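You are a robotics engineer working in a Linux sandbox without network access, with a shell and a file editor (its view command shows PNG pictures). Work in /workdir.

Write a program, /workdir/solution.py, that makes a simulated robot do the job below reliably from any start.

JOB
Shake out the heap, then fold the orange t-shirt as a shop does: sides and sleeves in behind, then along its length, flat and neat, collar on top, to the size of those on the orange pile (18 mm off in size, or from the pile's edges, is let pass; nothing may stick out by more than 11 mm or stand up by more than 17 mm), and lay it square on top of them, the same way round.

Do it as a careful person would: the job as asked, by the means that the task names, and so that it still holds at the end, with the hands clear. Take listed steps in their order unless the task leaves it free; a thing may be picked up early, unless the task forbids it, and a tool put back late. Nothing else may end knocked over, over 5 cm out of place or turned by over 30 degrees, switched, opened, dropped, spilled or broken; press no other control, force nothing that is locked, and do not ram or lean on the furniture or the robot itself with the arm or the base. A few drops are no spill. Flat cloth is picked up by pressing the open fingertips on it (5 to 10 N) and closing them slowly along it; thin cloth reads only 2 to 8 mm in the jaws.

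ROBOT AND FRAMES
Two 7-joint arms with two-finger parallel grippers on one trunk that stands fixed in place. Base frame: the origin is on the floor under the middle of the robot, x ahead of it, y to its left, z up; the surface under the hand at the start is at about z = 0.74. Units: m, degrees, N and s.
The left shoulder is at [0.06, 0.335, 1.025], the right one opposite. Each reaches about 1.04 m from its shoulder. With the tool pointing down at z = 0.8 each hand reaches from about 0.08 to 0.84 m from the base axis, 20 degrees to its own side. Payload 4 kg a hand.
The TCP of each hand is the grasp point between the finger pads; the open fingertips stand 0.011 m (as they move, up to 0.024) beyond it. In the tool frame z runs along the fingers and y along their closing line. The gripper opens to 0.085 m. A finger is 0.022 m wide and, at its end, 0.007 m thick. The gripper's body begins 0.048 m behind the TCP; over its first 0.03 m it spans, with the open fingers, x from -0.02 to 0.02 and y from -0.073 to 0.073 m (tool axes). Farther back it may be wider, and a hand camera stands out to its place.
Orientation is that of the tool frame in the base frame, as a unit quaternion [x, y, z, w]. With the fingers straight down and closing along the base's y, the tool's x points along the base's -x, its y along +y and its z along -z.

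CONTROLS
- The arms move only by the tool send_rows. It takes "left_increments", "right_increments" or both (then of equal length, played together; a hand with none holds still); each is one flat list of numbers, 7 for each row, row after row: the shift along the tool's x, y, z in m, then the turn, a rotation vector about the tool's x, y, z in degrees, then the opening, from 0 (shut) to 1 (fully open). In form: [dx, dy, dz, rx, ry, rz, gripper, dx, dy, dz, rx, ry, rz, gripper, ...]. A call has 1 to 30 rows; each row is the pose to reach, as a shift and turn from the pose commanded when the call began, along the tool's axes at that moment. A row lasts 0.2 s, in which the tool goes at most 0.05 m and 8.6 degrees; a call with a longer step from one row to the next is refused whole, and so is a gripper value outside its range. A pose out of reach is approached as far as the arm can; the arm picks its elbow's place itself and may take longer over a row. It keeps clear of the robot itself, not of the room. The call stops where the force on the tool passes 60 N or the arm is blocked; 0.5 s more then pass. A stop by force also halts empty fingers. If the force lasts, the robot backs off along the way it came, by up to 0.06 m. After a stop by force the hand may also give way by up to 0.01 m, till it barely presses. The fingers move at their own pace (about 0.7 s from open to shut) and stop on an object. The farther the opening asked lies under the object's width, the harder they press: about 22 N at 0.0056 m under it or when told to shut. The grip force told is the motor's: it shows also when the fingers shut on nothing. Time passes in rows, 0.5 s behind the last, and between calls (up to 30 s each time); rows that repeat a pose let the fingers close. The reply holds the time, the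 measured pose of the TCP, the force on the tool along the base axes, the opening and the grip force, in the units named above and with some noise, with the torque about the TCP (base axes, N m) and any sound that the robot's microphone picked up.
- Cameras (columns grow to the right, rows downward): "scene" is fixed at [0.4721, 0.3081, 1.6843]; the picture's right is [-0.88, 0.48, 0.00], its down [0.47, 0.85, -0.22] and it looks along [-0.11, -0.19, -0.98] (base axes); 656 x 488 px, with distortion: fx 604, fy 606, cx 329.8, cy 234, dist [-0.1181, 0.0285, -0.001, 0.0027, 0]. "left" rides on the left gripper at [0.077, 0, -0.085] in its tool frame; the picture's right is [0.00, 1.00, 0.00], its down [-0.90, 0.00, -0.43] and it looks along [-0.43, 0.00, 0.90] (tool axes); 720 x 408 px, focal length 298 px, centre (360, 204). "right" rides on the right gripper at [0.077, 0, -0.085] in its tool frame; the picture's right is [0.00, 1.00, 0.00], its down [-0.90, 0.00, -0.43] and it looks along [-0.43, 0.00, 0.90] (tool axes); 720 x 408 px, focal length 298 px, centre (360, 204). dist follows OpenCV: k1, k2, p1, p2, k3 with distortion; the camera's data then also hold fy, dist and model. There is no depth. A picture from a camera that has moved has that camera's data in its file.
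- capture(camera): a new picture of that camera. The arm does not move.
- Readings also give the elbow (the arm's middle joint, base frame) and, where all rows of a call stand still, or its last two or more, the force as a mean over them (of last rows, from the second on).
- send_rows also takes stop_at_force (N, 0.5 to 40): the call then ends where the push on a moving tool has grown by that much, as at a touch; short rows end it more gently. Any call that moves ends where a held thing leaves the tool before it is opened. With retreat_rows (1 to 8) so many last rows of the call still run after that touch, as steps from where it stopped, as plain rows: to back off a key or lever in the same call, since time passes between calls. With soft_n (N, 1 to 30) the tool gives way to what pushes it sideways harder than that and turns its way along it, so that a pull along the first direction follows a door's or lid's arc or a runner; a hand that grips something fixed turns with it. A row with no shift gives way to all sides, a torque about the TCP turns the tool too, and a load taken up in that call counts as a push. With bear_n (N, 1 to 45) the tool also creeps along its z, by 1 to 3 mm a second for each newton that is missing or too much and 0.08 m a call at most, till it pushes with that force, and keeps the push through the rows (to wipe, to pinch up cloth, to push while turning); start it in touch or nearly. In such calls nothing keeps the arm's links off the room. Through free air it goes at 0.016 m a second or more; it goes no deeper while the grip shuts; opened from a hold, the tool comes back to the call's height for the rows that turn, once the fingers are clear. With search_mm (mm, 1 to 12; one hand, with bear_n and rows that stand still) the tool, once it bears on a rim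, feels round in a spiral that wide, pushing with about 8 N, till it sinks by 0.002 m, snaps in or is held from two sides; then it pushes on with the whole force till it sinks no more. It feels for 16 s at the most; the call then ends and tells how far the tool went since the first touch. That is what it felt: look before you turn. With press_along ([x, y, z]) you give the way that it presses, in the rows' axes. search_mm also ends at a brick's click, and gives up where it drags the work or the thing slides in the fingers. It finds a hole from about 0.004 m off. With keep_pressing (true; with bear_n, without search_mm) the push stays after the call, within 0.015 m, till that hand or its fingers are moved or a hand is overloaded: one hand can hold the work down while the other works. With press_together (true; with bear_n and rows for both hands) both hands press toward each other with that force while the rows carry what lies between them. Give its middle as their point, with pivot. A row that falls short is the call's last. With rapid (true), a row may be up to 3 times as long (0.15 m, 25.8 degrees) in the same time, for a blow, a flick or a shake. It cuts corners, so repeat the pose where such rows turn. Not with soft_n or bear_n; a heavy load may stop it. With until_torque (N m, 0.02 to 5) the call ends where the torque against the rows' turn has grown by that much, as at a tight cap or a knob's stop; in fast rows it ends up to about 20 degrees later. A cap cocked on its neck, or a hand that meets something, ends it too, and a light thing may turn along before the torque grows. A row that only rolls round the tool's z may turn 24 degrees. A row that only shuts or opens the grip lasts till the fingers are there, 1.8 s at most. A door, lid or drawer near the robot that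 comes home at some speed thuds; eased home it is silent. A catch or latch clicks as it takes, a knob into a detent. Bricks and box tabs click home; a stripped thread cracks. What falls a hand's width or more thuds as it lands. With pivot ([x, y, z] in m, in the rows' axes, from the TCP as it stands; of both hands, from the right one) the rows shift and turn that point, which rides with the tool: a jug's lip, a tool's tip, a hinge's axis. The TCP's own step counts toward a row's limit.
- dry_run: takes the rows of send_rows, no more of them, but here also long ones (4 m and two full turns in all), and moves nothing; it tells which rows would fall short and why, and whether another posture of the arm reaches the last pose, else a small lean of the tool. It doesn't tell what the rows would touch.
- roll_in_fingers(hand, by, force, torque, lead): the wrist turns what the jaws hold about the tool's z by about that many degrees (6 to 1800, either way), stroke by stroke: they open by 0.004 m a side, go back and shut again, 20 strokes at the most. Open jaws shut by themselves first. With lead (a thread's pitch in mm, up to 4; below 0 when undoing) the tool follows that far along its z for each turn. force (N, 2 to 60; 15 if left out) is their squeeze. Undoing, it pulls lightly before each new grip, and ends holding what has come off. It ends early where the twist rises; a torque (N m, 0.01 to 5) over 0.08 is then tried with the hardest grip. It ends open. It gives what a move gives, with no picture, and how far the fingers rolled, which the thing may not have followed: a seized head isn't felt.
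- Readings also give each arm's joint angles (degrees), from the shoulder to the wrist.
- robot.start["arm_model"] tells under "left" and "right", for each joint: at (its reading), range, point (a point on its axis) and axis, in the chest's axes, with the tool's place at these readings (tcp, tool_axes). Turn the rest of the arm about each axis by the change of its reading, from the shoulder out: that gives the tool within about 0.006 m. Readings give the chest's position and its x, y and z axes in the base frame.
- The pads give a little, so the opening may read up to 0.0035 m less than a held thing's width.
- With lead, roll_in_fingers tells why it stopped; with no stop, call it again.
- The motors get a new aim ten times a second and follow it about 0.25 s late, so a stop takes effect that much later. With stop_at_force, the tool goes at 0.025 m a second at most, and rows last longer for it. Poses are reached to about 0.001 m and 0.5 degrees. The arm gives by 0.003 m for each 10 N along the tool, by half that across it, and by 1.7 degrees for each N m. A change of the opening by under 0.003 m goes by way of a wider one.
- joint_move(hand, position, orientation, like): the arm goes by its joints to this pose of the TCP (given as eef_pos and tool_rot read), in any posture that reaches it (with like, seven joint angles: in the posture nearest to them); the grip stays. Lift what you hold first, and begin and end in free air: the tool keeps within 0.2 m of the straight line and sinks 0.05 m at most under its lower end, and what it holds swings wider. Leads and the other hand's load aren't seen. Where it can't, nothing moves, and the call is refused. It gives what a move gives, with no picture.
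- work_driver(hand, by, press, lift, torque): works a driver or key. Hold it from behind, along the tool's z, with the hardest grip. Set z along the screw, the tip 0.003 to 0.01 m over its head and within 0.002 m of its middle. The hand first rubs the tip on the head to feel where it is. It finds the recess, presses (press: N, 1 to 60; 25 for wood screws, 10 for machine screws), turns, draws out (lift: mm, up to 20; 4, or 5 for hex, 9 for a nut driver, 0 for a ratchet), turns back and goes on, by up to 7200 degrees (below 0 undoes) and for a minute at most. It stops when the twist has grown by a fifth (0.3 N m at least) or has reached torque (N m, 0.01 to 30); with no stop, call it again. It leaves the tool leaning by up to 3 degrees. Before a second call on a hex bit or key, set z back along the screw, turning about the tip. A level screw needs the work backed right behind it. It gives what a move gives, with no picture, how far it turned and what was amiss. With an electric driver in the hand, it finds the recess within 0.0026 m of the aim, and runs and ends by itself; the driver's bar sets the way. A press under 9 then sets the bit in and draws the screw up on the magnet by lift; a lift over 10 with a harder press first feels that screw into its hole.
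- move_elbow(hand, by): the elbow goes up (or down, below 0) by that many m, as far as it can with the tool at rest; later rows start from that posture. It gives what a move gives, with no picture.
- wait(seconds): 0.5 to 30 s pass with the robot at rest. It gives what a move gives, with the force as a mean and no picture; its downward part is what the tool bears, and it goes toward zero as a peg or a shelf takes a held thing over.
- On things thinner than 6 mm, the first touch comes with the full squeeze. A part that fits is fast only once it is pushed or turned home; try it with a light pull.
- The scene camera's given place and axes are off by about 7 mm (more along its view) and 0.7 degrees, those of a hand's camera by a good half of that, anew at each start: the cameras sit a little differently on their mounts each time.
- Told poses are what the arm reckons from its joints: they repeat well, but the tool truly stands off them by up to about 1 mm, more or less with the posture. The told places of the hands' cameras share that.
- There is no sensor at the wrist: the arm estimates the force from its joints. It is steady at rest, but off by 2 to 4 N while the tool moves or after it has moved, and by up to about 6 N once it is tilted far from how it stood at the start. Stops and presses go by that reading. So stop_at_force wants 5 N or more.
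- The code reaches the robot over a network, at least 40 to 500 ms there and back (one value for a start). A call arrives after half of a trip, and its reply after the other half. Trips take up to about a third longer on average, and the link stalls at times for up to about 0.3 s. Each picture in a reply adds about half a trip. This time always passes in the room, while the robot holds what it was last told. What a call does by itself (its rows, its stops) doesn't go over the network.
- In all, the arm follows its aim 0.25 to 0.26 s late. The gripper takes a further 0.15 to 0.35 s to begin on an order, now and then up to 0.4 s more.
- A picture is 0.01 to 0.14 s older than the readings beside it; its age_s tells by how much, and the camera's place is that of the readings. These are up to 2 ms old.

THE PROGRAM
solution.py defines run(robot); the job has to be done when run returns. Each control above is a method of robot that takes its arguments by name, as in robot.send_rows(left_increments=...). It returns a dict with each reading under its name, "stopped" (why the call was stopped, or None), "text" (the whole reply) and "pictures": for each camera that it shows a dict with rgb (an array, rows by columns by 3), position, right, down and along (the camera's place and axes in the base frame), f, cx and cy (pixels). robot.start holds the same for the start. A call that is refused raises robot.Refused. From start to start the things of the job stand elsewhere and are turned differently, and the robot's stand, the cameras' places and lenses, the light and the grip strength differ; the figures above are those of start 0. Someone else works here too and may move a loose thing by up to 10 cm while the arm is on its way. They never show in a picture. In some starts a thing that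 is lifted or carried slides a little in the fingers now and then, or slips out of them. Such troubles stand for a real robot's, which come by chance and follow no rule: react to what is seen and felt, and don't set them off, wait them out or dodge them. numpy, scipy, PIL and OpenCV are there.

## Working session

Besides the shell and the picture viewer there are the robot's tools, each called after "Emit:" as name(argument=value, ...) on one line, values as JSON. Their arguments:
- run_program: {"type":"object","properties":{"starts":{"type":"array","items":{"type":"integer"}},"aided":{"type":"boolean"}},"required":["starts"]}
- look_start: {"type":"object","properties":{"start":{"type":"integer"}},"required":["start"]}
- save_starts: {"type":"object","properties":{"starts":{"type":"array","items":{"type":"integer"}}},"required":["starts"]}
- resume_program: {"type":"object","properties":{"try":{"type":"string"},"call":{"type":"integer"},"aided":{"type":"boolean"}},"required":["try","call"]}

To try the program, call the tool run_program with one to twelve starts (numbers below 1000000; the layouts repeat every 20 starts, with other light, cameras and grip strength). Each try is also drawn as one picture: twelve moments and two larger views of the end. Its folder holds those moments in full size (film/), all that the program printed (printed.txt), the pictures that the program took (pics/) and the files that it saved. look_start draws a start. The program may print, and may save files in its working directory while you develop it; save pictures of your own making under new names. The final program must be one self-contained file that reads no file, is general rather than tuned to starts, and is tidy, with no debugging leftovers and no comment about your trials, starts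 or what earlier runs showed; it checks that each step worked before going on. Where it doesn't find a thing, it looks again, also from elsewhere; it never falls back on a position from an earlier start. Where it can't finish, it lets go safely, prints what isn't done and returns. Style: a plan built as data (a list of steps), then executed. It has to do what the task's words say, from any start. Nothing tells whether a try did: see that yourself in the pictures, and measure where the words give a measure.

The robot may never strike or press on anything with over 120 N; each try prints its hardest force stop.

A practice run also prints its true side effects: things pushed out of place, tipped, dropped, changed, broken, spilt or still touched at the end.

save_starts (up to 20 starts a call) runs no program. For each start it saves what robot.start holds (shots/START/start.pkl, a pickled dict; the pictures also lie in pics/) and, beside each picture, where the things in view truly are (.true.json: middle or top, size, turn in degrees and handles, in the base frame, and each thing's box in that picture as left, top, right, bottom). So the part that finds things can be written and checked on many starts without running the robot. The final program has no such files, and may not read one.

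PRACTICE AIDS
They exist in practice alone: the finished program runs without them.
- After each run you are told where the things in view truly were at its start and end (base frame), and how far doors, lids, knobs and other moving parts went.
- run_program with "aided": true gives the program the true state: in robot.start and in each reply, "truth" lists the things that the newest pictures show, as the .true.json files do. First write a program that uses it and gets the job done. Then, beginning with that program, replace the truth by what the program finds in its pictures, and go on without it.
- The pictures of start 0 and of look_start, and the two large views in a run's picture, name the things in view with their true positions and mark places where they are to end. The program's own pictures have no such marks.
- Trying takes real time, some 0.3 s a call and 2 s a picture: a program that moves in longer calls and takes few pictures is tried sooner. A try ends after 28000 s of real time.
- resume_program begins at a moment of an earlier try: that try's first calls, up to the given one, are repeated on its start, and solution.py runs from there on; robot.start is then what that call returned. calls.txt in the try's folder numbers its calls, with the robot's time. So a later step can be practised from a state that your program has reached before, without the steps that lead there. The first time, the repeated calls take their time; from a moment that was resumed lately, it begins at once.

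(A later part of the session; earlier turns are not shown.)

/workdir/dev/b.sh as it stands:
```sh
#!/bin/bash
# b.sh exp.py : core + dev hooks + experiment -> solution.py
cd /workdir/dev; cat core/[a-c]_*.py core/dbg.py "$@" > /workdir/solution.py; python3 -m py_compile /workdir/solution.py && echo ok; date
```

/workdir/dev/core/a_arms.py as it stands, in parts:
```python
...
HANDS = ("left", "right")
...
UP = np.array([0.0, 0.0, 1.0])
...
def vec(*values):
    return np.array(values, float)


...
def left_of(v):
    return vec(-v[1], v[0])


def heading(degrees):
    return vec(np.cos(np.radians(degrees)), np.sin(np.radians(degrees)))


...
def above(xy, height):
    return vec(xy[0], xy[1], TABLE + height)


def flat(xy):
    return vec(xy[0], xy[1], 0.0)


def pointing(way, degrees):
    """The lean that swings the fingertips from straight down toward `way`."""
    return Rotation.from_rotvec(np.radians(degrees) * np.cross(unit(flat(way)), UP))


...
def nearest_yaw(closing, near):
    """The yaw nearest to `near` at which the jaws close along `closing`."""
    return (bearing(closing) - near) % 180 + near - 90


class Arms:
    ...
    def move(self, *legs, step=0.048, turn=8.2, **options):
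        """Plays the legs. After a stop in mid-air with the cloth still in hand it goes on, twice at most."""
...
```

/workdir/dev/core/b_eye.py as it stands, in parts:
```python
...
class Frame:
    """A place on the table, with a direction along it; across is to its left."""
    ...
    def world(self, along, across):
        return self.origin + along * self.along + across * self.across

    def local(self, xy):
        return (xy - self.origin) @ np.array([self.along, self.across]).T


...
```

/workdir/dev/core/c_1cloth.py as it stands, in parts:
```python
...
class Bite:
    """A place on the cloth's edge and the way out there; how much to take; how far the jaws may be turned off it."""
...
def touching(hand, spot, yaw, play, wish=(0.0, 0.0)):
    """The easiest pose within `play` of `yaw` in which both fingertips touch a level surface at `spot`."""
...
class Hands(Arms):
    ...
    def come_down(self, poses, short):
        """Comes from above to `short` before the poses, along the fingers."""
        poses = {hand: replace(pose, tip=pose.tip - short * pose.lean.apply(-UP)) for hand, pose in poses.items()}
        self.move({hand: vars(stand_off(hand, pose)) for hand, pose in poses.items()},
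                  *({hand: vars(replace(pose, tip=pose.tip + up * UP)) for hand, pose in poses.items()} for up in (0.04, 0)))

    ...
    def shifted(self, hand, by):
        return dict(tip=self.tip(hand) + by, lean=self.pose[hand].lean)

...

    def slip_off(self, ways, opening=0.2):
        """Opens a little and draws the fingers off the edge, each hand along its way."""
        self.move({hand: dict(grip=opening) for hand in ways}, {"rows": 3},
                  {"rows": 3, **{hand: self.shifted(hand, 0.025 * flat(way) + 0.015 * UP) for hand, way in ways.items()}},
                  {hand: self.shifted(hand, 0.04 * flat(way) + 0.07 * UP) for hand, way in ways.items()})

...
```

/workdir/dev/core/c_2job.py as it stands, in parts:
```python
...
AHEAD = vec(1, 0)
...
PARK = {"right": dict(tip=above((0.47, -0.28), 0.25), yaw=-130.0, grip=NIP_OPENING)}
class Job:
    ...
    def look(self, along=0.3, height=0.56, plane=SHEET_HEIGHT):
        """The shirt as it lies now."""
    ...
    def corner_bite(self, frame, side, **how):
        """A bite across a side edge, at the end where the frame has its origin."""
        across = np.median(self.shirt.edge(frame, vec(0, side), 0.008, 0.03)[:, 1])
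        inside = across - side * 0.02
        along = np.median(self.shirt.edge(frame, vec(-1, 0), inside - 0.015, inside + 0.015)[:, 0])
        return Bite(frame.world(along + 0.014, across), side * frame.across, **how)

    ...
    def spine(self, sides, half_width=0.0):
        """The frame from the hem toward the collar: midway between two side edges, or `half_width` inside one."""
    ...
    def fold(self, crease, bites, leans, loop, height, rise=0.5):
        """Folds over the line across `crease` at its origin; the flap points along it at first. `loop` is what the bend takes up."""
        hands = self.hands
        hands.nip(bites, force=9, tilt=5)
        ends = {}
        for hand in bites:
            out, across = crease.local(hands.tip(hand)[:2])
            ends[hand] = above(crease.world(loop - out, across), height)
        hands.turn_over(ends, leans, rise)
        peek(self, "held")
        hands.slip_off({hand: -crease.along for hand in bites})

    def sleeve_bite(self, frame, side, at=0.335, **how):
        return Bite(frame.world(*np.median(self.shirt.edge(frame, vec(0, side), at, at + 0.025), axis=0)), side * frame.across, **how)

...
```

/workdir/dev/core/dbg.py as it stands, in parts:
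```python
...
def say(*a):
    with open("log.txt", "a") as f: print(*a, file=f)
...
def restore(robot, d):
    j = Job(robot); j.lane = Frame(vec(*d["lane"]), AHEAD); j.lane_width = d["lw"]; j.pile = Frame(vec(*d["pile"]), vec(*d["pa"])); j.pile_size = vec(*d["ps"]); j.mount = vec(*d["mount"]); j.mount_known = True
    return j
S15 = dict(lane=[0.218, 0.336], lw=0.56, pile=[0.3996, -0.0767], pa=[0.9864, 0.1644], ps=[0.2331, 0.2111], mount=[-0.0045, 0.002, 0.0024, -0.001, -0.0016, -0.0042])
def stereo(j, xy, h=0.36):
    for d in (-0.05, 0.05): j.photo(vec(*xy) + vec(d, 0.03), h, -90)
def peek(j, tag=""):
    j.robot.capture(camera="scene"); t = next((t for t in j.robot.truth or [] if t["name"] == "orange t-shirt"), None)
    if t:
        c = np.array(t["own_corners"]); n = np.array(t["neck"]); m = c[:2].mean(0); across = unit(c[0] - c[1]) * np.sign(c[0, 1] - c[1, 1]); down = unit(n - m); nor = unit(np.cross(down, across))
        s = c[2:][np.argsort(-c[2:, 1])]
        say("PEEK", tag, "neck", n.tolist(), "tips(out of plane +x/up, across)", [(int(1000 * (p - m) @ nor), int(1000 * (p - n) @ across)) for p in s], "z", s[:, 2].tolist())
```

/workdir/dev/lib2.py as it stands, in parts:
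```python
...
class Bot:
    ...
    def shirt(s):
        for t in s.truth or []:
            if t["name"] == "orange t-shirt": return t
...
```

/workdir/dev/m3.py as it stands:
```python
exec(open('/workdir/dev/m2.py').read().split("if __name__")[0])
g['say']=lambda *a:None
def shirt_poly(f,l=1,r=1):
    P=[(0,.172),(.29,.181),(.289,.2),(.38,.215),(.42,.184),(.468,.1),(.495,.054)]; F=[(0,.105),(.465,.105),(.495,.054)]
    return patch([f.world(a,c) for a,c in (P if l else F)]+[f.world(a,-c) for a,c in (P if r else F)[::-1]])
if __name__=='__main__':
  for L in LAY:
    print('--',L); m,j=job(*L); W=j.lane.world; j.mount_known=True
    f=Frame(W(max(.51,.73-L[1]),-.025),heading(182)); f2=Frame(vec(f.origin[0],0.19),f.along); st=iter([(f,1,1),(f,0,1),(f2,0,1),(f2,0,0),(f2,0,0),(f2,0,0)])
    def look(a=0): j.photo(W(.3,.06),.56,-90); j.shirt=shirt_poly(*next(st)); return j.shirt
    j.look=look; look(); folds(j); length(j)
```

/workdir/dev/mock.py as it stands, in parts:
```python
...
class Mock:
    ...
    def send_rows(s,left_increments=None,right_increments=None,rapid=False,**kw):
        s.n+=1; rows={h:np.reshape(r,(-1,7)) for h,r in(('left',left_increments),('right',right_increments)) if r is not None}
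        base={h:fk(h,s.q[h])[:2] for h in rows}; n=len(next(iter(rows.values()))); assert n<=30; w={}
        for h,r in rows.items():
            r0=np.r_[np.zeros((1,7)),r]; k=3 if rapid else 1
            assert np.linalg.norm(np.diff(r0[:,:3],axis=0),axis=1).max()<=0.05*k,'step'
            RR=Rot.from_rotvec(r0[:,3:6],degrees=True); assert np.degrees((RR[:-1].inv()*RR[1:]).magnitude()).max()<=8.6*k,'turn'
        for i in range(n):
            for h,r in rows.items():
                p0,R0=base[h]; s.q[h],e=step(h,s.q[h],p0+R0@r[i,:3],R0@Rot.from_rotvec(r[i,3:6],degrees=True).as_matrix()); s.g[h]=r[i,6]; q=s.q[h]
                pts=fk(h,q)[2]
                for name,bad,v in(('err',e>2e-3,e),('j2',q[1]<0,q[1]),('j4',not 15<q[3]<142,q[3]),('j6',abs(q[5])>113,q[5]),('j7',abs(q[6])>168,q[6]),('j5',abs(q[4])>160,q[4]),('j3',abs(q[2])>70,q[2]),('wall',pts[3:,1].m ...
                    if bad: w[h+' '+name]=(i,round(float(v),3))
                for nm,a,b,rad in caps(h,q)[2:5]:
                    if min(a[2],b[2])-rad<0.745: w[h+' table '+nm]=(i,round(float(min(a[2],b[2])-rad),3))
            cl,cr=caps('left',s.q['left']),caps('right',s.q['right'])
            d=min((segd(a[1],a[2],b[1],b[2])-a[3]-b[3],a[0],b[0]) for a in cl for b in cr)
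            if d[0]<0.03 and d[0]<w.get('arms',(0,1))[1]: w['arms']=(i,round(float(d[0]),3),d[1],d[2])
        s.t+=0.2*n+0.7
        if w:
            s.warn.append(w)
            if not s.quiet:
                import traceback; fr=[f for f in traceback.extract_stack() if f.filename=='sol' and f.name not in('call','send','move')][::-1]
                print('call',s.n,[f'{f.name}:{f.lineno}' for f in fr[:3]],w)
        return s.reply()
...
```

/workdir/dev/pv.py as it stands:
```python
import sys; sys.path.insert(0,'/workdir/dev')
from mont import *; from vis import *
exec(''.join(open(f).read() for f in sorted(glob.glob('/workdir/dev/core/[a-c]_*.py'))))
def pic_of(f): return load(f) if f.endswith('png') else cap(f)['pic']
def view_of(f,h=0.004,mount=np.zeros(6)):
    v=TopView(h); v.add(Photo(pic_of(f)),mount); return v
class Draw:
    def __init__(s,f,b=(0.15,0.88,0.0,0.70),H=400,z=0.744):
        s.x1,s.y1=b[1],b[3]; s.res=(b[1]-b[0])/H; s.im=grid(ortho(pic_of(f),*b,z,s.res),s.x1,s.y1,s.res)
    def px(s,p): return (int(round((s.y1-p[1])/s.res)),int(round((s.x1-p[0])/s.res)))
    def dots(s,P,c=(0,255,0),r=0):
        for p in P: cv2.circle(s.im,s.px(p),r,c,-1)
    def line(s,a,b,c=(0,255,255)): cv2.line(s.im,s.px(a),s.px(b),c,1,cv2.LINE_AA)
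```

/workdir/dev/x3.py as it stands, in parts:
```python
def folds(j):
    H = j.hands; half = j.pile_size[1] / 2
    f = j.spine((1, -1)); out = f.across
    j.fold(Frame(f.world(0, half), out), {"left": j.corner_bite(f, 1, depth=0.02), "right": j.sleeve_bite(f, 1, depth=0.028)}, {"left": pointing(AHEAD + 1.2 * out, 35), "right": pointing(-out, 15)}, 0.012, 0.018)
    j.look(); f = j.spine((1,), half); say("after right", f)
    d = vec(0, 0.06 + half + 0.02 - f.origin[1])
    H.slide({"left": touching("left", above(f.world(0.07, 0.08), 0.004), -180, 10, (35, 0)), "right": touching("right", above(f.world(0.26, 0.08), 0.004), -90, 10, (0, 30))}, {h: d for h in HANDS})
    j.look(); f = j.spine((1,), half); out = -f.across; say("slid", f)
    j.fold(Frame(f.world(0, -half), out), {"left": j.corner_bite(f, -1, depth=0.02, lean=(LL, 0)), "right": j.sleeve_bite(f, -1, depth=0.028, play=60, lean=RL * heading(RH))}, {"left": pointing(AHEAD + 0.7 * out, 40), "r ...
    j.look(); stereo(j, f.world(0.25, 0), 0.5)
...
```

```bash
cd /workdir/dev; cat m2.py; cat hm.py; cat seq.py; cat raw.py; cat tr.py; cat both.sh
```

```text
"""kinematic check of the primitives on the arm mock, with made-up shirts"""
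import sys,os; sys.path.insert(0,'/workdir/dev'); os.chdir('/workdir/tmp')
from mock import *
g=load(); globals().update({k:v for k,v in g.items() if not k.startswith('__')})
def patch(poly):
    m=np.zeros(GRID.shape[:2],np.uint8); cv2.fillPoly(m,[np.round((np.array(poly)-GRID[0,0])/CELL).astype(np.int32)[:,::-1]],1); v=TopView(0); v.seen[:]=True; return Patch(v,m>0)
def job(n,near,yc,pile):
    m=Mock(n); j=Job(m); j.lane=Frame(vec(near,yc),AHEAD); j.lane_width=0.56; j.pile=Frame(vec(*pile[:2]),heading(pile[2])); j.pile_size=vec(.234,.21)
    g['Photo']=lambda p:None
    return m,j
LAY=((1,.205,.35,(.37,-.07,3)),(14,.305,.31,(.543,-.087,6)),(5,.205,.37,(.414,-.054,27)),(3,.205,.35,(.393,-.039,-9)))
if __name__=='__main__':
  for L in LAY:
    print('--',L); m,j=job(*L); W=j.lane.world
    j.photo((.51,.5),.56,-90)
    for o in (0, 0.06), (0.12, 0.06), (-0.08, -0.04), (0.05, 0.15): j.photo(j.pile.origin+o,.44,-180)
    for a,c in (0, 0.06), (0, -0.1), (0.12, 0.16), (0.0, -0.22): j.photo(W(.3+a,c),.56,-90)
    for tip,out in ((W(.25,-.12),vec(0,-1)),(W(.08,-.25),vec(0,-1)),(W(.45,-.17),unit(vec(1,-1)))):
        j.hands.nip({'left':Bite(tip,out,.034,90)}); j.draw_out(); j.photo(W(.3,.06),.56,-90)
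    for l,r in ((W(.15,.2),W(.48,-.2)),(W(.08,.25),W(.42,-.08)),(W(.42,.08),W(.08,-.25)),(W(.08,.2),W(.56,-.14))):
        try: j.hands.nip({'left':Bite(l,unit(l-r),.034,90),'right':Bite(r,unit(r-l),.034,90)})
        except Trouble as e: print(e); continue
        j.lay_toward_robot(); j.photo(W(.3,.06),.56,-90)
    for along, across, height, yaw in (0.42, 0.05, 0.56, -90), (0.33, 0.0, 0.4, -180), (0.3, -0.05, 0.56, -270): j.photo(W(along,across),height,yaw)
    j.mount_known=True
    def look(): j.photo(W(.3,.06),.56,-90); return patch([W(.44,.17),W(.45,-.17),W(.1,-.17),W(.1,.17)])
    j.look=look; j.lay_flat(); print('t',m.t)
"""hm.py run starts [-b box] : stereo height maps from pairs of *stereo captures"""
exec(open('/workdir/dev/pv.py').read())
import re,argparse,ast
def relief(p1,p2,b,mount=np.zeros(6),res=0.001,z0=0.0,z1=0.06):
    X,Y=np.meshgrid(np.arange(b[1],b[0],-res),np.arange(b[3],b[2],-res),indexing='ij'); zs=np.arange(z0-0.006,z1,0.001)
    ph=[Photo(p) for p in (p1,p2)]; gs=[]
    for p in (p1,p2):
        g=np.log(p['rgb'].astype(np.float32).sum(2)+8); g=cv2.GaussianBlur(g,(0,0),0.7)-cv2.GaussianBlur(g,(0,0),3); gs.append(g/np.sqrt(cv2.GaussianBlur(g*g,(0,0),3)+1e-5))
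    cost=[]; cols=[]
    for z in zs:
        P=np.dstack([X,Y,np.full(X.shape,TABLE+z)]); w=[]
        for f,g in zip(ph,gs):
            r,c=(v.astype(np.float32) for v in f.pixels(P,mount)); w.append(cv2.remap(g,c,r,cv2.INTER_LINEAR))
        cols.append(cv2.remap(p2['rgb'],c,r,cv2.INTER_LINEAR)); cost.append(cv2.GaussianBlur(np.minimum((w[0]-w[1])**2,2.5),(0,0),0.0035/res))
    k=np.argmin(cost,0); k=ndimage.median_filter(k,5); col=np.take_along_axis(np.array(cols),k[None,:,:,None],0)[0]
    return zs[k],col[...,::-1].copy()
if __name__=='__main__':
    ap=argparse.ArgumentParser(); ap.add_argument('run'); ap.add_argument('starts'); ap.add_argument('-b',default='0.22,0.76,0.18,0.52'); ap.add_argument('-H',type=int,default=400); ap.add_argument('-c',type=int,default=6); ap.add_argument('-l',type=int,default=99); ap.add_argument('-z',type=float,default=0.0); ap.add_argument('-m',default='')
    a=ap.parse_args(); b=tuple(map(float,a.b.split(','))); ims=[]; lab=[]
    for s in a.starts.split(','):
        for d in sorted(glob.glob(f'/workdir/runs/{a.run}_start{s}')):
            fs=sorted(glob.glob(d+'/cap*stereo.pkl'))[-2*a.l:]; t=open(d+'/log.txt').read(); m=re.findall(r"'mount': (\[[^]]*\])",t)
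            mount=np.array(ast.literal_eval(m[-1])) if m else np.array([-0.0045,0.002,0.0024,-0.001,-0.0016,-0.0042]) if s=='15' else np.zeros(6)
            for f1,f2 in zip(fs[::2],fs[1::2]):
                h,col=relief(cap(f1)['pic'],cap(f2)['pic'],b,mount,z0=a.z,z1=a.z+0.065); o=(col[...,2].astype(int)-col[...,0]>55); o=ndimage.binary_fill_holes(o)
                c=cv2.applyColorMap(np.clip((h-a.z)/0.05*255,0,255).astype(np.uint8),cv2.COLORMAP_TURBO); c[~o]=200
                for i in range(50): c[-8:,i*4:i*4+4]=cv2.applyColorMap(np.uint8([[i*255//50]]),cv2.COLORMAP_TURBO)[0,0]*(i%10!=0)
                oo=ndimage.binary_erosion(o,iterations=4); print(f1.split('/')[-2],f1.split('/')[-1][:7],'h pct 10/50/90/99',np.round((np.percentile(h[oo],[10,50,90,99])-a.z)*1000))
                ims+=[grid(col,b[1],b[3],0.001),c]; lab+=[d[14:].replace('_start','s')+' '+f1.split('/')[-1][4:7],'']
    mont(ims,min(a.c,len(ims)),a.H,labels=lab)
"""seq.py run 'starts' pattern : ortho montage of the captures whose name matches"""
exec(open('/workdir/dev/pv.py').read())
import re,argparse
ap=argparse.ArgumentParser(); ap.add_argument('run'); ap.add_argument('starts'); ap.add_argument('pat'); ap.add_argument('-c',type=int,default=6); ap.add_argument('-H',type=int,default=260); ap.add_argument('-b',default='0.18,0.86,0.02,0.68'); ap.add_argument('-l',type=int,default=99); ap.add_argument('-z',type=float,default=0.744)
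a=ap.parse_args(); ims=[];lab=[]
for s in a.starts.split(','):
    for d in sorted(glob.glob(f'/workdir/runs/{a.run}_start{s}')):
        for f in [f for f in sorted(glob.glob(d+'/cap*.pkl')) if re.search(a.pat,f.split('/')[-1])][-a.l:]:
            ims.append(Draw(f,tuple(map(float,a.b.split(','))),a.H,a.z).im); n=f.split('/')[-1]; lab.append(f.split('/')[-2].replace('_start','s')+' '+n[4:7]+n[12:-4])
mont(ims,min(a.c,len(ims)),None,labels=lab)
"""raw.py run start pattern [x0,x1,y0,y1] : montage of raw captures"""
import sys,re,glob; sys.path.insert(0,'/workdir/dev')
from mont import *
import argparse
ap=argparse.ArgumentParser(); ap.add_argument('run'); ap.add_argument('starts'); ap.add_argument('pat'); ap.add_argument('-c',type=int,default=3); ap.add_argument('-H',type=int,default=260); ap.add_argument('-b',default='0,720,0,408'); ap.add_argument('-l',type=int,default=99)
a=ap.parse_args(); ims=[];lab=[]; x0,x1,y0,y1=map(int,a.b.split(','))
for s in a.starts.split(','):
    for d in sorted(glob.glob(f'/workdir/runs/{a.run}_start{s}')):
        for f in [f for f in sorted(glob.glob(d+'/cap*.pkl')) if re.search(a.pat,f.split('/')[-1])][-a.l:]:
            ims.append(bgr(f)[y0:y1,x0:x1].copy()); n=f.split('/')[-1]; lab.append(f.split('/')[-2].replace('_start','s')+' '+n[4:7]+n[12:-4])
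mont(ims,min(a.c,len(ims)),a.H,labels=lab)
import sys,glob,pickle,re
for d in sorted(glob.glob(f'/workdir/runs/{sys.argv[1]}')):
  for f in sorted(glob.glob(d+'/cap*')):
    if len(sys.argv)>2 and not re.search(sys.argv[2],f): continue
    t=next((t for t in pickle.load(open(f,'rb'))['truth'] or [] if t['name']=='orange t-shirt'),None)
    if t: print(d[14:],f.split('/')[-1][4:-4],'hem',*t['own_corners'][:2],'slv',*t['own_corners'][2:],'neck',t['neck'],t['top_z'])
# both.sh 'raw args' 'seq args'
cd /workdir/dev; eval python3 $1; cp ../tmp/a.jpg ../tmp/b.jpg; eval python3 $2; python3 -c "
import cv2,numpy as np
a=cv2.imread('/workdir/tmp/a.jpg');b=cv2.imread('/workdir/tmp/b.jpg')
if a.shape[0]==b.shape[0]: m=np.hstack([b,a])
else: w=max(a.shape[1],b.shape[1]); m=np.vstack([np.pad(m,((0,0),(0,w-m.shape[1]),(0,0))) for m in (b,a)])
cv2.imwrite('/workdir/tmp/a.jpg',m)"
```

```bash
cd /workdir/dev; sed -i 's/above(f.world(0.26, 0.08), 0.004), -90, 10, (0, 30))/above(f.world(0.33, 0.08), 0.004), -90, 10, (0, 30))/' x3.py; sh b.sh x3.py; python3 m3.py 2>&1 | cut -c1-220 | head -60; cat /workdir/shots/15/pics/*scene*.true.json | head -c 2500
```

```text
ok
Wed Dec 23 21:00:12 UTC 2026
-- (1, 0.205, 0.35, (0.37, -0.07, 3))
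call 7 ['come_down:453', 'slide:503', 'folds:784'] {'arms': (13, 0.025, 'wrist', 'cam')}
call 16 ['photo:562', 'stereo:771', 'folds:787'] {'left j3': (4, 72.859)}
call 20 ['turn_over:499', 'fold:721', 'length:790'] {'left j3': (13, -71.733)}
call 22 ['photo:562', 'length:791'] {'right j7': (23, 206.797), 'right j5': (23, -163.439), 'right wall': (23, -0.403)}
-- (14, 0.305, 0.31, (0.543, -0.087, 6))
call 7 ['come_down:453', 'slide:503', 'folds:784'] {'arms': (12, 0.025, 'wrist', 'cam')}
-- (5, 0.205, 0.37, (0.414, -0.054, 27))
call 7 ['come_down:453', 'slide:503', 'folds:784'] {'arms': (13, 0.025, 'wrist', 'cam')}
call 15 ['photo:562', 'folds:787'] {'left j3': (12, 71.611)}
call 20 ['turn_over:499', 'fold:721', 'length:790'] {'left j3': (14, -71.242)}
call 22 ['photo:562', 'length:791'] {'right j7': (10, 206.961), 'right j5': (10, -163.61), 'right wall': (10, -0.403)}
-- (3, 0.205, 0.35, (0.393, -0.039, -9))
call 7 ['come_down:453', 'slide:503', 'folds:784'] {'arms': (13, 0.026, 'wrist', 'cam')}
call 15 ['photo:562', 'folds:787'] {'left j3': (12, 76.156)}
call 20 ['turn_over:499', 'fold:721', 'length:790'] {'left j3': (14, -71.242)}
call 22 ['photo:562', 'length:791'] {'right j7': (10, 206.961), 'right j5': (10, -163.61), 'right wall': (10, -0.403)}
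{"time_s": 0.0, "things": [{"name": "orange t-shirt", "centre": [0.436, 0.308, 0.776], "corners": [[0.338, 0.338, 0.742], [0.499, 0.208, 0.75], [0.542, 0.283, 0.752], [0.426, 0.422, 0.745]], "top_z": 0.872, "own_corners": [[0.509, 0.304, 0.743], [0.424, 0.287, 0.76], [0.42, 0.409, 0.741], [0.49, 0.231, 0.741]], "lies_open": 0.17, "neck": [0.343, 0.356, 0.742], "box": [204, 268, 318, 418]}, {"name": "folded orange t-shirt", "centre": [0.394, -0.072, 0.771], "size": [0.215, 0.244, 0.021], "yaw": -79.0, "tilt": 0, "foot_top_z": [0.761, 0.781], "box": [300, 77, 455, 207]}, {"name": "folded orange t-shirt", "centre": [0.405, -0.059, 0.75], "size": [0.215, 0.244, 0.021], "yaw": -82.0, "tilt": 0, "foot_top_z": [0.738, 0.762], "box": [295, 107, 427, 215]}, {"name": "pink wiping cloth", "centre": [0.575, 0.759, 0.766], "corners": [[0.509, 0.7, 0.748], [0.61, 0.67, 0.754], [0.596, 0.852, 0.804], [0.541, 0.881, 0.786]], "top_z": 0.826, "own_corners": [[0.61, 0.67, 0.754], [0.599, 0.741, 0.745], [0.541, 0.881, 0.786], [0.613, 0.7, 0.777]], "lies_open": 0.24}]}
```

Emit:
resume_program(try="028_start15", call=87, aided=true)

```text
start 15: the program ran to its end; ended at 214 s after 14 calls; force stops 0; side effects: none; picture: runs/029_start15/film.png
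truly, at the start (base frame, m): orange t-shirt middle [0.436, 0.308, 0.776], its own corners (two of the hem, then the upper outer ends) [[0.509, 0.304, 0.743], [0.424, 0.287, 0.76], [0.42, 0.409, 0.741], [0.49, 0.231, 0.741]], the middle of its top edge [0.343, 0.356, 0.742], 17% lying open; folded orange t-shirt middle [0.394, -0.072, 0.771], turned -79.0 degrees; folded orange t-shirt middle [0.405, -0.059, 0.75], turned -82.0 degrees; pink wiping cloth middle [0.575, 0.759, 0.766], its own corners [[0.61, 0.67, 0.754], [0.599, 0.741, 0.745], [0.541, 0.881, 0.786], [0.613, 0.7, 0.777]], 24% lying open
truly, at the end (base frame, m): orange t-shirt middle [0.48, 0.232, 0.746], its own corners (two of the hem, then the upper outer ends) [[0.743, 0.354, 0.742], [0.722, 0.129, 0.752], [0.369, 0.165, 0.758], [0.393, 0.42, 0.741]], the middle of its top edge [0.26, 0.216, 0.742], 76% lying open; folded orange t-shirt middle [0.405, -0.059, 0.75], turned -82.0 degrees; folded orange t-shirt middle [0.394, -0.072, 0.771], turned -79.0 degrees
EXC Trouble('a move fell short (stopped in row 2 (right hand): the held thing left the tool; the command
```

```bash
cd /workdir/dev; cut -c1-260 ../runs/029_start15/log.txt | grep -v '^  '; python3 seq.py 029 15 left -c 4 -H 380 -b 0.18,0.86,-0.05,0.63
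```

```text
#1 r239 t186 look L[0.522, 0.341, 1.199] w85.1 F1 R[0.469, -0.28, 1.012] w38.8 F2 
#2 cap 1 left look open 0.94 top 0.765
#3 r242 t189 look L[0.534, 0.176, 1.204] w85.1 F2 R[0.469, -0.28, 1.012] w38.8 F1 
#4 cap 2 left look open 0.94 top 0.765
#5 r251 t192 fold/nip/come_down L[0.711, 0.16, 0.774] w38.4 F2 R[0.364, 0.128, 0.774] w38.8 F1 
#6 r274 t195 folds/fold/nip L[0.713, 0.178, 0.766] w3.0 F10 R[0.366, 0.149, 0.768] w3.4 F10 
#7 r303 t198 folds/fold/turn_over L[0.706, 0.267, 0.769] w3.0 F2 R[0.368, 0.294, 0.775] w3.4 F2 
#8 cap 3 scene folds/fold/peek open 0.74 top 0.77
PEEK held neck [0.25, 0.334, 0.742] tips(out of plane +x/up, across) [(-6, 182), (-1, -34)] z [0.741, 0.748]
#9 r330 t201 folds/fold/slip_off L[0.707, 0.306, 0.838] w17.1 F1 R[0.37, 0.334, 0.844] w16.7 F2 
#10 r338 t205 folds/look L[0.524, 0.343, 1.193] w85.1 F1 R[0.469, -0.281, 1.008] w38.4 F1 
#11 cap 4 left folds/look open 0.74 top 0.783
after right Frame(origin=array([0.7200128 , 0.32430718]), along=array([-0.99913307,  0.04163054]))
#12 r346 t209 folds/slide/come_down L[0.634, 0.25, 0.771] w25.5 F2 R[0.386, 0.249, 0.773] w25.8 F3 
#13 r382 t213 folds/slide L[0.639, 0.113, 0.769] w25.5 F6 R[0.388, 0.131, 0.768] w26.2 F28 
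#14 r394 t214 folds/slide L[0.638, 0.111, 0.818] w25.5 F2 R[0.386, 0.125, 0.804] w25.5 F1 STOP stopped in row 2 (right hand): the held thing left the tool; the commanded pose is now the measured one
Traceback (most recent call last):
<run_path>.Trouble: a move fell short (stopped in row 2 (right hand): the held thing left the tool; the commanded pose is now the measured one)
```

View /workdir/tmp/a.jpg

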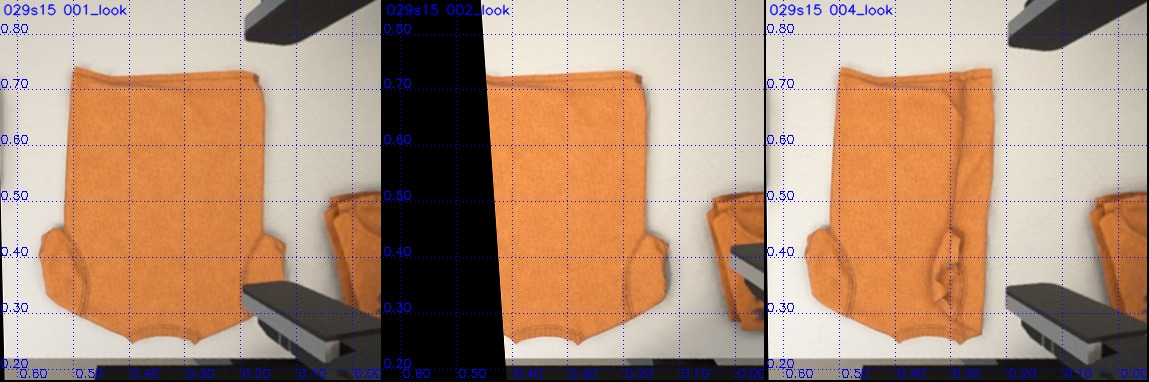

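```bash
cd /workdir/runs; ls | tr '\n' ' '; echo; for d in 02[3-8]_*; do echo == $d; grep -h PEEK $d/log.txt | cut -c1-150; done; cat ../dev/x4.py ../dev/x5.py ../dev/x6.py | cut -c1-260
```

```text
002_start0 003_start0 004_start0 004_start1 004_start2 004_start3 005_start0 005_start1 005_start2 006_start0 006_start1 006_start2 006_start3 007_start0 008_start0 008_start1 008_start13 008_start15 008_start18 008_start19 008_start5 008_start8 009_start0 009_start1 009_start13 009_start18 009_start19 009_start5 010_start0 011_start0 012_start0 013_start0 014_start0 015_start0 016_start0 016_start1 016_start13 016_start14 016_start18 016_start19 016_start5 017_start0 017_start1 017_start10 017_start13 017_start14 017_start15 017_start18 017_start19 018_start15 019_start15 020_start15 021_start15 022_start15 023_start15 024_start15 025_start15 026_start15 027_start15 028_start15 029_start15 
== 023_start15
== 024_start15
== 025_start15
== 026_start15
== 027_start15
== 028_start15
PEEK peeled neck [0.331, 0.323, 0.818] tips(out of plane +x/up, across) [(-5, 194), (13, -154)] z [0.893, 0.892]
PEEK comb0 neck [0.329, 0.327, 0.743] tips(out of plane +x/up, across) [(98, 188), (104, -152)] z [0.741, 0.741]
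PEEK comb1 neck [0.417, 0.336, 0.743] tips(out of plane +x/up, across) [(82, 166), (79, -151)] z [0.741, 0.741]
PEEK combed neck [0.556, 0.333, 0.808] tips(out of plane +x/up, across) [(-4, 176), (20, -159)] z [0.886, 0.88]
PEEK back neck [0.18, 0.317, 0.809] tips(out of plane +x/up, across) [(1, 181), (18, -151)] z [0.881, 0.885]
PEEK touch neck [0.193, 0.322, 0.732] tips(out of plane +x/up, across) [(93, 193), (120, -165)] z [0.745, 0.747]
PEEK down neck [0.193, 0.322, 0.733] tips(out of plane +x/up, across) [(66, 189), (86, -157)] z [0.741, 0.741]
def press(j, xy, force, h=0.03):
    H = j.hands
    H.move({"left": dict(tip=above(xy, 0.08), yaw=-180.0, grip=0.12)}, {"left": dict(tip=above(xy, h))})
    H.send(H.rows([{"rows": 8, "left": {}}], 0.04, 8), bear_n=force)
    H.move({"left": dict(tip=above(xy, 0.08))})
def main(robot):
    j = restore(robot, S15); stereo(j, (0.42, 0.3), 0.42)
    for x in (0.34, 0.38, 0.42): press(j, (x, 0.285), 12, 0.02)
    for x in (0.55, 0.575, 0.6): press(j, (x, 0.258), 20, 0.012)
    stereo(j, (0.42, 0.3), 0.42)
def peek(j): j.robot.capture(camera="scene")
def main(robot):
    j = restore(robot, S15); hands, lane = j.hands, j.lane
    hem = j.look().hem(AHEAD)
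    hands.nip({hand: j.corner_bite(hem[0], side, play=10) for hand, side in zip(HANDS, (-1, 1))}, force=10, tilt=8)
    pair = Pair(hands, hands.span() + 0.005)
    hands.move({hand: dict(tip=hands.tip(hand) + vec(-0.02, 0, 0.12)) for hand in HANDS}, pair.at(lane, 0.38, 0.54)); peek(j)
    hands.shake(); hands.move(pair.at(lane, 0.46, 0.51), {"rows": 4}); peek(j)
    hands.move(pair.at(lane, 0.43, 0.44), pair.at(lane, 0.35, 0.36)); peek(j)
    hands.move(pair.at(lane, 0.19, 0.2)); peek(j)
    hands.move(pair.at(lane, 0.35, 0.36)); peek(j)
    hands.move(pair.at(lane, 0.46, 0.47), pair.at(lane, 0.46, 0.53)); peek(j)
    end = max(0.5, 0.72 - lane.origin[0])
    hands.move(pair.at(lane, end - 0.52, 0.53), {"rows": 5}); peek(j)
    hands.move(pair.at(lane, end - 0.52, 0.50), pair.at(lane, end - 0.48, 0.45), pair.at(lane, end - 0.39, 0.36)); peek(j)
    hands.move(pair.at(lane, end - 0.27, 0.24), pair.at(lane, end - 0.1, 0.05, level=True), pair.at(lane, end, 0.006, level=True))
    hands.release(HANDS); j.look()
def main(robot):
    j = restore(robot, S15); hands, lane = j.hands, j.lane
    hem = j.look().hem(AHEAD)
    hands.nip({hand: j.corner_bite(hem[0], side, play=10) for hand, side in zip(HANDS, (-1, 1))}, force=10, tilt=8)
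    pair = Pair(hands, hands.span() + 0.005); at = lambda a, h, **k: pair.at(lane, a, h, **k); rest = {"rows": 8}
    hands.move({hand: dict(tip=hands.tip(hand) + vec(-0.08, 0, 0.1)) for hand in HANDS}, at(0.2, 0.33), at(0.14, 0.53), rest); peek(j, "peeled")
    hands.move(at(0.1, 0.53), at(0.11, 0.47), at(0.19, 0.41), at(0.27, 0.37)); peek(j, "comb0")
    hands.move(at(0.37, 0.36)); peek(j, "comb1")
    hands.move(at(0.42, 0.42), at(0.38, 0.53), rest); peek(j, "combed")
    hands.move(at(0.0, 0.52), rest, step=0.03); peek(j, "back")
    hands.move(at(0.03, 0.47), at(0.13, 0.38)); peek(j, "touch")
    hands.move(at(0.25, 0.26)); peek(j, "down")
    end = 0.5
    hands.move(at(end - 0.1, 0.05, level=True), at(end, 0.006, level=True))
    hands.release(HANDS); j.look()
```

```bash
cd /workdir/dev; tail -15 ../runs/029_start15/calls.txt | cut -c1-100; cat > x7.py <<'E'
def sweep(j, hand, a, b, h, grip, yaw):
    H = j.hands
    H.come_down({hand: replace(touching(hand, above(a, h), yaw, 10), grip=grip)}, 0.0)
    H.move({hand: H.shifted(hand, flat(b - a))}, step=0.015)
    H.move({hand: H.shifted(hand, 0.08 * UP)})
def main(robot):
    j = restore(robot, S15); stereo(j, (0.42, 0.3), 0.36)
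    sweep(j, "right", vec(0.365, 0.255), vec(0.365, 0.39), 0.016, 0.55, -90)
    stereo(j, (0.42, 0.3), 0.36)
E
sh b.sh x7.py
```

```text
87 184.1 s capture
88 186.3 s send_rows
89 186.4 s capture
90 188.6 s send_rows
91 188.8 s capture
92 192.4 s send_rows
93 195.0 s send_rows
94 198.1 s send_rows
95 198.2 s capture
96 201.1 s send_rows
97 204.9 s send_rows
98 205.0 s capture
99 209.3 s send_rows
100 213.1 s send_rows
101 214.4 s send_rows
ok
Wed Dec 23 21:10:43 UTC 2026
```

Emit:
resume_program(try="029_start15", call=98, aided=true)

```text
start 15: the program ran to its end; ended at 212 s after 5 calls; force stops 0; side effects: none; picture: runs/030_start15/film.png
truly, at the start (base frame, m): orange t-shirt middle [0.436, 0.308, 0.776], its own corners (two of the hem, then the upper outer ends) [[0.509, 0.304, 0.743], [0.424, 0.287, 0.76], [0.42, 0.409, 0.741], [0.49, 0.231, 0.741]], the middle of its top edge [0.343, 0.356, 0.742], 17% lying open; folded orange t-shirt middle [0.394, -0.072, 0.771], turned -79.0 degrees; folded orange t-shirt middle [0.405, -0.059, 0.75], turned -82.0 degrees; pink wiping cloth middle [0.575, 0.759, 0.766], its own corners [[0.61, 0.67, 0.754], [0.599, 0.741, 0.745], [0.541, 0.881, 0.786], [0.613, 0.7, 0.777]], 24% lying open
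truly, at the end (base frame, m): orange t-shirt middle [0.472, 0.36, 0.746], its own corners (two of the hem, then the upper outer ends) [[0.731, 0.49, 0.742], [0.717, 0.273, 0.753], [0.363, 0.291, 0.758], [0.367, 0.508, 0.741]], the middle of its top edge [0.251, 0.334, 0.742], 74% lying open; folded orange t-shirt middle [0.405, -0.059, 0.75], turned -82.0 degrees; folded orange t-shirt middle [0.394, -0.072, 0.771], turned -79.0 degrees
EXC Trouble('a move fell short (out of reach)')
```

```bash
cd /workdir/dev; cut -c1-200 ../runs/030_start15/log.txt | grep -v '^  ' | grep -v stereo; python3 hm.py 030 15 -b 0.22,0.6,0.18,0.46 -c 4
```

```text
#5 r105 t212 sweep/come_down R[0.374, 0.217, 0.847] w46.7 F17  right hand out of reach, approached as far as the arm can: row 12 (row 12: the arm would meet the other arm; short by 0.036 m and 2.0 deg
Traceback (most recent call last):
<run_path>.Trouble: a move fell short (out of reach)

030_start15 cap_001 h pct 10/50/90/99 [ 2.  3. 16. 35.]
```

View /workdir/tmp/a.jpg

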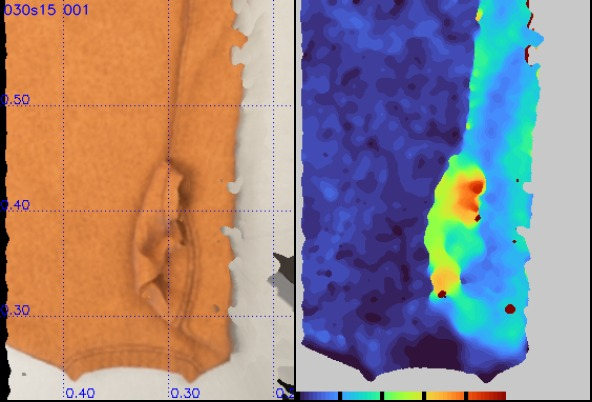

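```bash
cd /workdir/dev; sed -i 's/sweep(j, "right"/sweep(j, "left"/; s/j = restore(robot, S15); stereo(j, (0.42, 0.3), 0.36)/j = restore(robot, S15)/; s/vec(0.365, 0.255), vec(0.365, 0.39), 0.016, 0.55/vec(0.375, 0.255), vec(0.375, 0.39), 0.016, 0.7/' x7.py; sh b.sh x7.py
```

```text
ok
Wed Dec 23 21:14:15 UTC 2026
```

Emit:
resume_program(try="029_start15", call=98, aided=true)

```text
start 15: the program ran to its end; ended at 215 s after 7 calls; force stops 0; side effects: none; picture: runs/031_start15/film.png
truly, at the start (base frame, m): orange t-shirt middle [0.436, 0.308, 0.776], its own corners (two of the hem, then the upper outer ends) [[0.509, 0.304, 0.743], [0.424, 0.287, 0.76], [0.42, 0.409, 0.741], [0.49, 0.231, 0.741]], the middle of its top edge [0.343, 0.356, 0.742], 17% lying open; folded orange t-shirt middle [0.394, -0.072, 0.771], turned -79.0 degrees; folded orange t-shirt middle [0.405, -0.059, 0.75], turned -82.0 degrees; pink wiping cloth middle [0.575, 0.759, 0.766], its own corners [[0.61, 0.67, 0.754], [0.599, 0.741, 0.745], [0.541, 0.881, 0.786], [0.613, 0.7, 0.777]], 24% lying open
truly, at the end (base frame, m): orange t-shirt middle [0.473, 0.362, 0.745], its own corners (two of the hem, then the upper outer ends) [[0.731, 0.49, 0.742], [0.717, 0.273, 0.753], [0.38, 0.381, 0.761], [0.367, 0.508, 0.741]], the middle of its top edge [0.251, 0.334, 0.742], 74% lying open; shirt tub middle [0.612, -0.364, 0.775], turned 1.0 degrees; folded orange t-shirt middle [0.394, -0.072, 0.771], turned -79.0 degrees; folded orange t-shirt middle [0.405, -0.059, 0.75], turned -82.0 degrees
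```

```bash
cd /workdir/dev; cut -c1-200 ../runs/031_start15/log.txt | grep -v '^  ' | grep -v stereo; python3 hm.py 031 15 -b 0.22,0.6,0.18,0.46 -c 4
```

```text
#1 r7 t208 sweep/come_down L[0.374, 0.255, 0.778] w60.0 F2 
#2 r28 t210 sweep L[0.375, 0.391, 0.778] w60.0 F2 
#3 r35 t211 sweep L[0.375, 0.391, 0.858] w60.0 F2 
031_start15 cap_001 h pct 10/50/90/99 [ 2.  4. 14. 22.]
```

View /workdir/tmp/a.jpg

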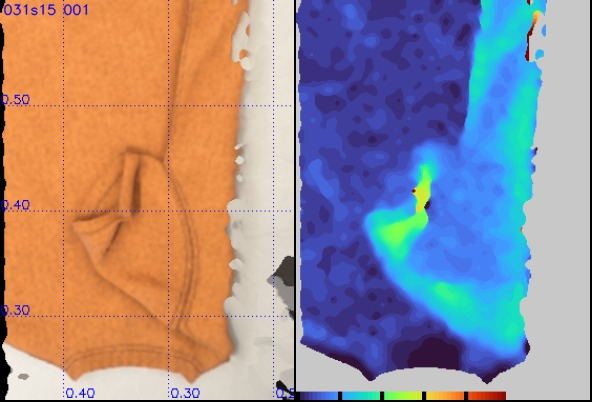

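```bash
cd /workdir/dev
python3 - <<'E'
import re
p='core/c_1cloth.py'; s=open(p).read()
s=s.replace('''    def slip_off(self''','''    def comb(self, hand, strokes, height):
        """Draws the open fingers along each stroke, just over the flat cloth: they turn over what stands up."""
        for start, end in strokes:
            yaw = nearest_yaw(left_of(end - start), -130)
            first, last = (touching(hand, above(spot, height), yaw, 30) for spot in (start, end))
            self.move({hand: vars(replace(first, tip=first.tip + 0.05 * UP))}, {hand: vars(first)},
                      {"step": 0.02, hand: vars(last)}, {hand: vars(replace(last, tip=last.tip + 0.05 * UP))})

    def slip_off(self''')
open(p,'w').write(s)
p='core/c_2job.py'; s=open(p).read()
s=s.replace('''        peek(self, "held")\n''','')
open(p,'w').write(s)
E
cat > x3.py <<'E'
def comb(j, f, side, half):
    j.hands.move(PARK)
    j.hands.comb("left", [(f.world(a, side * (half - 0.03)), f.world(a - 0.05, -side * 0.06)) for a in (0.395, 0.35, 0.372)], 0.012)
def right_fold(j):
    H = j.hands; half = j.pile_size[1] / 2
    f = j.spine((1, -1)); out = f.across
    j.fold(Frame(f.world(0, half), out), {"left": j.corner_bite(f, 1, depth=0.02), "right": j.sleeve_bite(f, 1, depth=0.028)}, {"left": pointing(AHEAD + 1.2 * out, 35), "right": pointing(-out, 15)}, 0.012, 0.018)
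    comb(j, f, 1, half); j.look()
def slide(j):
    H = j.hands; half = j.pile_size[1] / 2
    f = j.spine((1,), half); say("after right", f)
    d = vec(0, 0.06 + half + 0.02 - f.origin[1])
    H.slide({"left": touching("left", above(f.world(0.06, 0.08), 0.004), -180, 10), "right": touching("right", above(f.world(0.4, 0.075), 0.004), -90, 10, (0, 30))}, {h: d for h in HANDS})
    j.look()
def left_fold(j):
    half = j.pile_size[1] / 2
    f = j.spine((1,), half); out = -f.across; say("slid", f)
    j.fold(Frame(f.world(0, -half), out), {"left": j.corner_bite(f, -1, depth=0.02, lean=(LL, 0)), "right": j.sleeve_bite(f, -1, depth=0.028, play=60, lean=RL * heading(RH))}, {"left": pointing(AHEAD + 0.7 * out, 40), "right": pointing(out, 45)}, 0.012, 0.018)
    comb(j, f, -1, half)
    j.look(); stereo(j, f.world(0.25, 0), 0.5)
def folds(j): right_fold(j); slide(j); left_fold(j)
def length(j):
    f = j.spine((1, -1)); out = -f.along; neck = f.local(j.shirt.points)[:, 0].max(); say("strip", f, neck)
    j.fold(Frame(f.world(neck - 0.236, 0), out), {h: Bite(f.world(0, s * 0.08), out, 0.028, 30, (0, 25 * s)) for h, s in zip(HANDS, (-1, 1))}, {h: pointing(out - s * f.across, 38) for h, s in zip(HANDS, (-1, 1))}, 0.014, 0.025, 0.33)
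    j.look(0.17); stereo(j, f.world(0.37, 0), 0.4)
LL, RL, RH = 40, 45, 50
def main(robot):
    j = restore(robot, S15); j.look(); f = j.spine((1,), 0.105); comb(j, f, 1, 0.105); stereo(j, (0.42, 0.3), 0.36); j.look(); slide(j); left_fold(j); length(j)
E
sed -i 's/if d\[0\]<0.03 and/if d[0]<0.05 and/' mock.py; sh b.sh x3.py; python3 m3.py 2>&1 | cut -c1-220 | head -24
```

```text
ok
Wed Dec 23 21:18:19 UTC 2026
-- (1, 0.205, 0.35, (0.37, -0.07, 3))
call 15 ['come_down:453', 'nip:462', 'fold:724'] {'arms': (15, 0.041, 'upper', 'fore')}
call 26 ['come_down:453', 'nip:462', 'fold:724'] {'right wall': (13, -0.403)}
-- (14, 0.305, 0.31, (0.543, -0.087, 6))
call 2 ['come_down:453', 'nip:462', 'fold:724'] {'arms': (11, 0.041, 'fore', 'fore')}
call 3 ['nip:465', 'fold:724', 'right_fold:791'] {'arms': (7, 0.047, 'fore', 'fore')}
call 13 ['slide:505', 'slide:797', 'folds:805'] {'left j4': (1, 8.426)}
-- (5, 0.205, 0.37, (0.414, -0.054, 27))
call 15 ['come_down:453', 'nip:462', 'fold:724'] {'arms': (15, 0.043, 'upper', 'fore')}
call 19 ['comb:786', 'left_fold:803', 'folds:805'] {'right wall': (13, -0.423)}
call 30 ['photo:570', 'length:809'] {'right j7': (23, 206.783), 'right j5': (23, -163.425), 'right wall': (23, -0.404)}
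-- (3, 0.205, 0.35, (0.393, -0.039, -9))
call 15 ['come_down:453', 'nip:462', 'fold:724'] {'arms': (15, 0.043, 'upper', 'fore')}
call 19 ['comb:786', 'left_fold:803', 'folds:805'] {'right wall': (13, -0.413)}
call 30 ['photo:570', 'length:809'] {'right j7': (23, 206.783), 'right j5': (23, -163.425), 'right wall': (23, -0.404)}
```

Emit:
resume_program(try="029_start15", call=98, aided=true)

```text
start 15: the program ran to its end; ended at 234 s after 15 calls; force stops 0; side effects: none; picture: runs/032_start15/film.png
truly, at the start (base frame, m): orange t-shirt middle [0.436, 0.308, 0.776], its own corners (two of the hem, then the upper outer ends) [[0.509, 0.304, 0.743], [0.424, 0.287, 0.76], [0.42, 0.409, 0.741], [0.49, 0.231, 0.741]], the middle of its top edge [0.343, 0.356, 0.742], 17% lying open; folded orange t-shirt middle [0.394, -0.072, 0.771], turned -79.0 degrees; folded orange t-shirt middle [0.405, -0.059, 0.75], turned -82.0 degrees; pink wiping cloth middle [0.575, 0.759, 0.766], its own corners [[0.61, 0.67, 0.754], [0.599, 0.741, 0.745], [0.541, 0.881, 0.786], [0.613, 0.7, 0.777]], 24% lying open
truly, at the end (base frame, m): orange t-shirt middle [0.498, 0.33, 0.749], its own corners (two of the hem, then the upper outer ends) [[0.765, 0.388, 0.742], [0.7, 0.167, 0.751], [0.446, 0.364, 0.775], [0.416, 0.492, 0.741]], the middle of its top edge [0.288, 0.316, 0.742], 64% lying open; folded orange t-shirt middle [0.405, -0.059, 0.75], turned -82.0 degrees; folded orange t-shirt middle [0.394, -0.072, 0.771], turned -79.0 degrees
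EXC Trouble('a move fell short (out of reach)')
```

```bash
cd /workdir/dev; cut -c1-200 ../runs/032_start15/log.txt | grep -v '^  ' | grep -v 'stereo\|look'; sh both.sh "seq.py 032 15 look -c 6 -H 300 -b 0.18,0.8,-0.0,0.6" "hm.py 032 15 -b 0.22,0.76,0.05,0.46 -c 6"
```

```text
#3 r4 t207 comb R[0.47, -0.279, 1.012] w38.4 F2 
#4 r22 t212 comb/comb L[0.378, 0.398, 0.824] w38.0 F1 
#5 r39 t216 comb/comb L[0.423, 0.396, 0.824] w38.0 F2 
#6 r52 t220 comb/comb L[0.401, 0.397, 0.824] w38.0 F2 
after right Frame(origin=array([0.70885738, 0.28264868]), along=array([-0.81067923,  0.58549055]))
#13 r70 t230 slide/slide/come_down L[0.613, 0.254, 0.777] w25.1 F2 R[0.34, 0.449, 0.776] w25.1 F1 
#14 r87 t233 slide/slide L[0.614, 0.156, 0.768] w25.5 F5 R[0.342, 0.371, 0.768] w25.5 F13 
#15 r92 t234 slide/slide L[0.613, 0.157, 0.825] w25.5 F3 R[0.341, 0.366, 0.814] w25.1 F3 
Traceback (most recent call last):
<run_path>.Trouble: a move fell short (out of reach)

032_start15 cap_002 h pct 10/50/90/99 [ 1. 11. 33. 41.]
```

View /workdir/tmp/a.jpg

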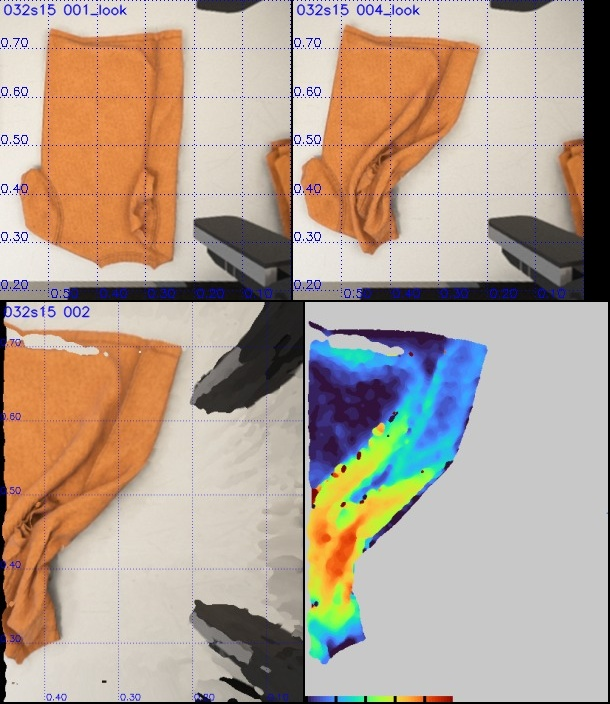

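```bash
cd /workdir/dev; sed -i 's/for a in (0.395, 0.35, 0.372)\], 0.012)/for a in (0.355, 0.335)], 0.019)/; s/f.world(a - 0.05, -side \* 0.06)/f.world(a - 0.02, -side * 0.05)/' x3.py; sh b.sh x3.py
```

```text
ok
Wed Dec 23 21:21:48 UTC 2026
```

Emit:
resume_program(try="029_start15", call=98, aided=true)

```text
start 15: the program ran to its end; ended at 229 s after 14 calls; force stops 0; side effects: none; picture: runs/033_start15/film.png
truly, at the start (base frame, m): orange t-shirt middle [0.436, 0.308, 0.776], its own corners (two of the hem, then the upper outer ends) [[0.509, 0.304, 0.743], [0.424, 0.287, 0.76], [0.42, 0.409, 0.741], [0.49, 0.231, 0.741]], the middle of its top edge [0.343, 0.356, 0.742], 17% lying open; folded orange t-shirt middle [0.394, -0.072, 0.771], turned -79.0 degrees; folded orange t-shirt middle [0.405, -0.059, 0.75], turned -82.0 degrees; pink wiping cloth middle [0.575, 0.759, 0.766], its own corners [[0.61, 0.67, 0.754], [0.599, 0.741, 0.745], [0.541, 0.881, 0.786], [0.613, 0.7, 0.777]], 24% lying open
truly, at the end (base frame, m): orange t-shirt middle [0.474, 0.245, 0.745], its own corners (two of the hem, then the upper outer ends) [[0.729, 0.381, 0.742], [0.719, 0.14, 0.754], [0.371, 0.273, 0.755], [0.363, 0.473, 0.741]], the middle of its top edge [0.253, 0.211, 0.742], 77% lying open; folded orange t-shirt middle [0.405, -0.059, 0.75], turned -82.0 degrees; folded orange t-shirt middle [0.394, -0.072, 0.771], turned -79.0 degrees
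EXC Trouble('a move fell short (out of reach)')
```

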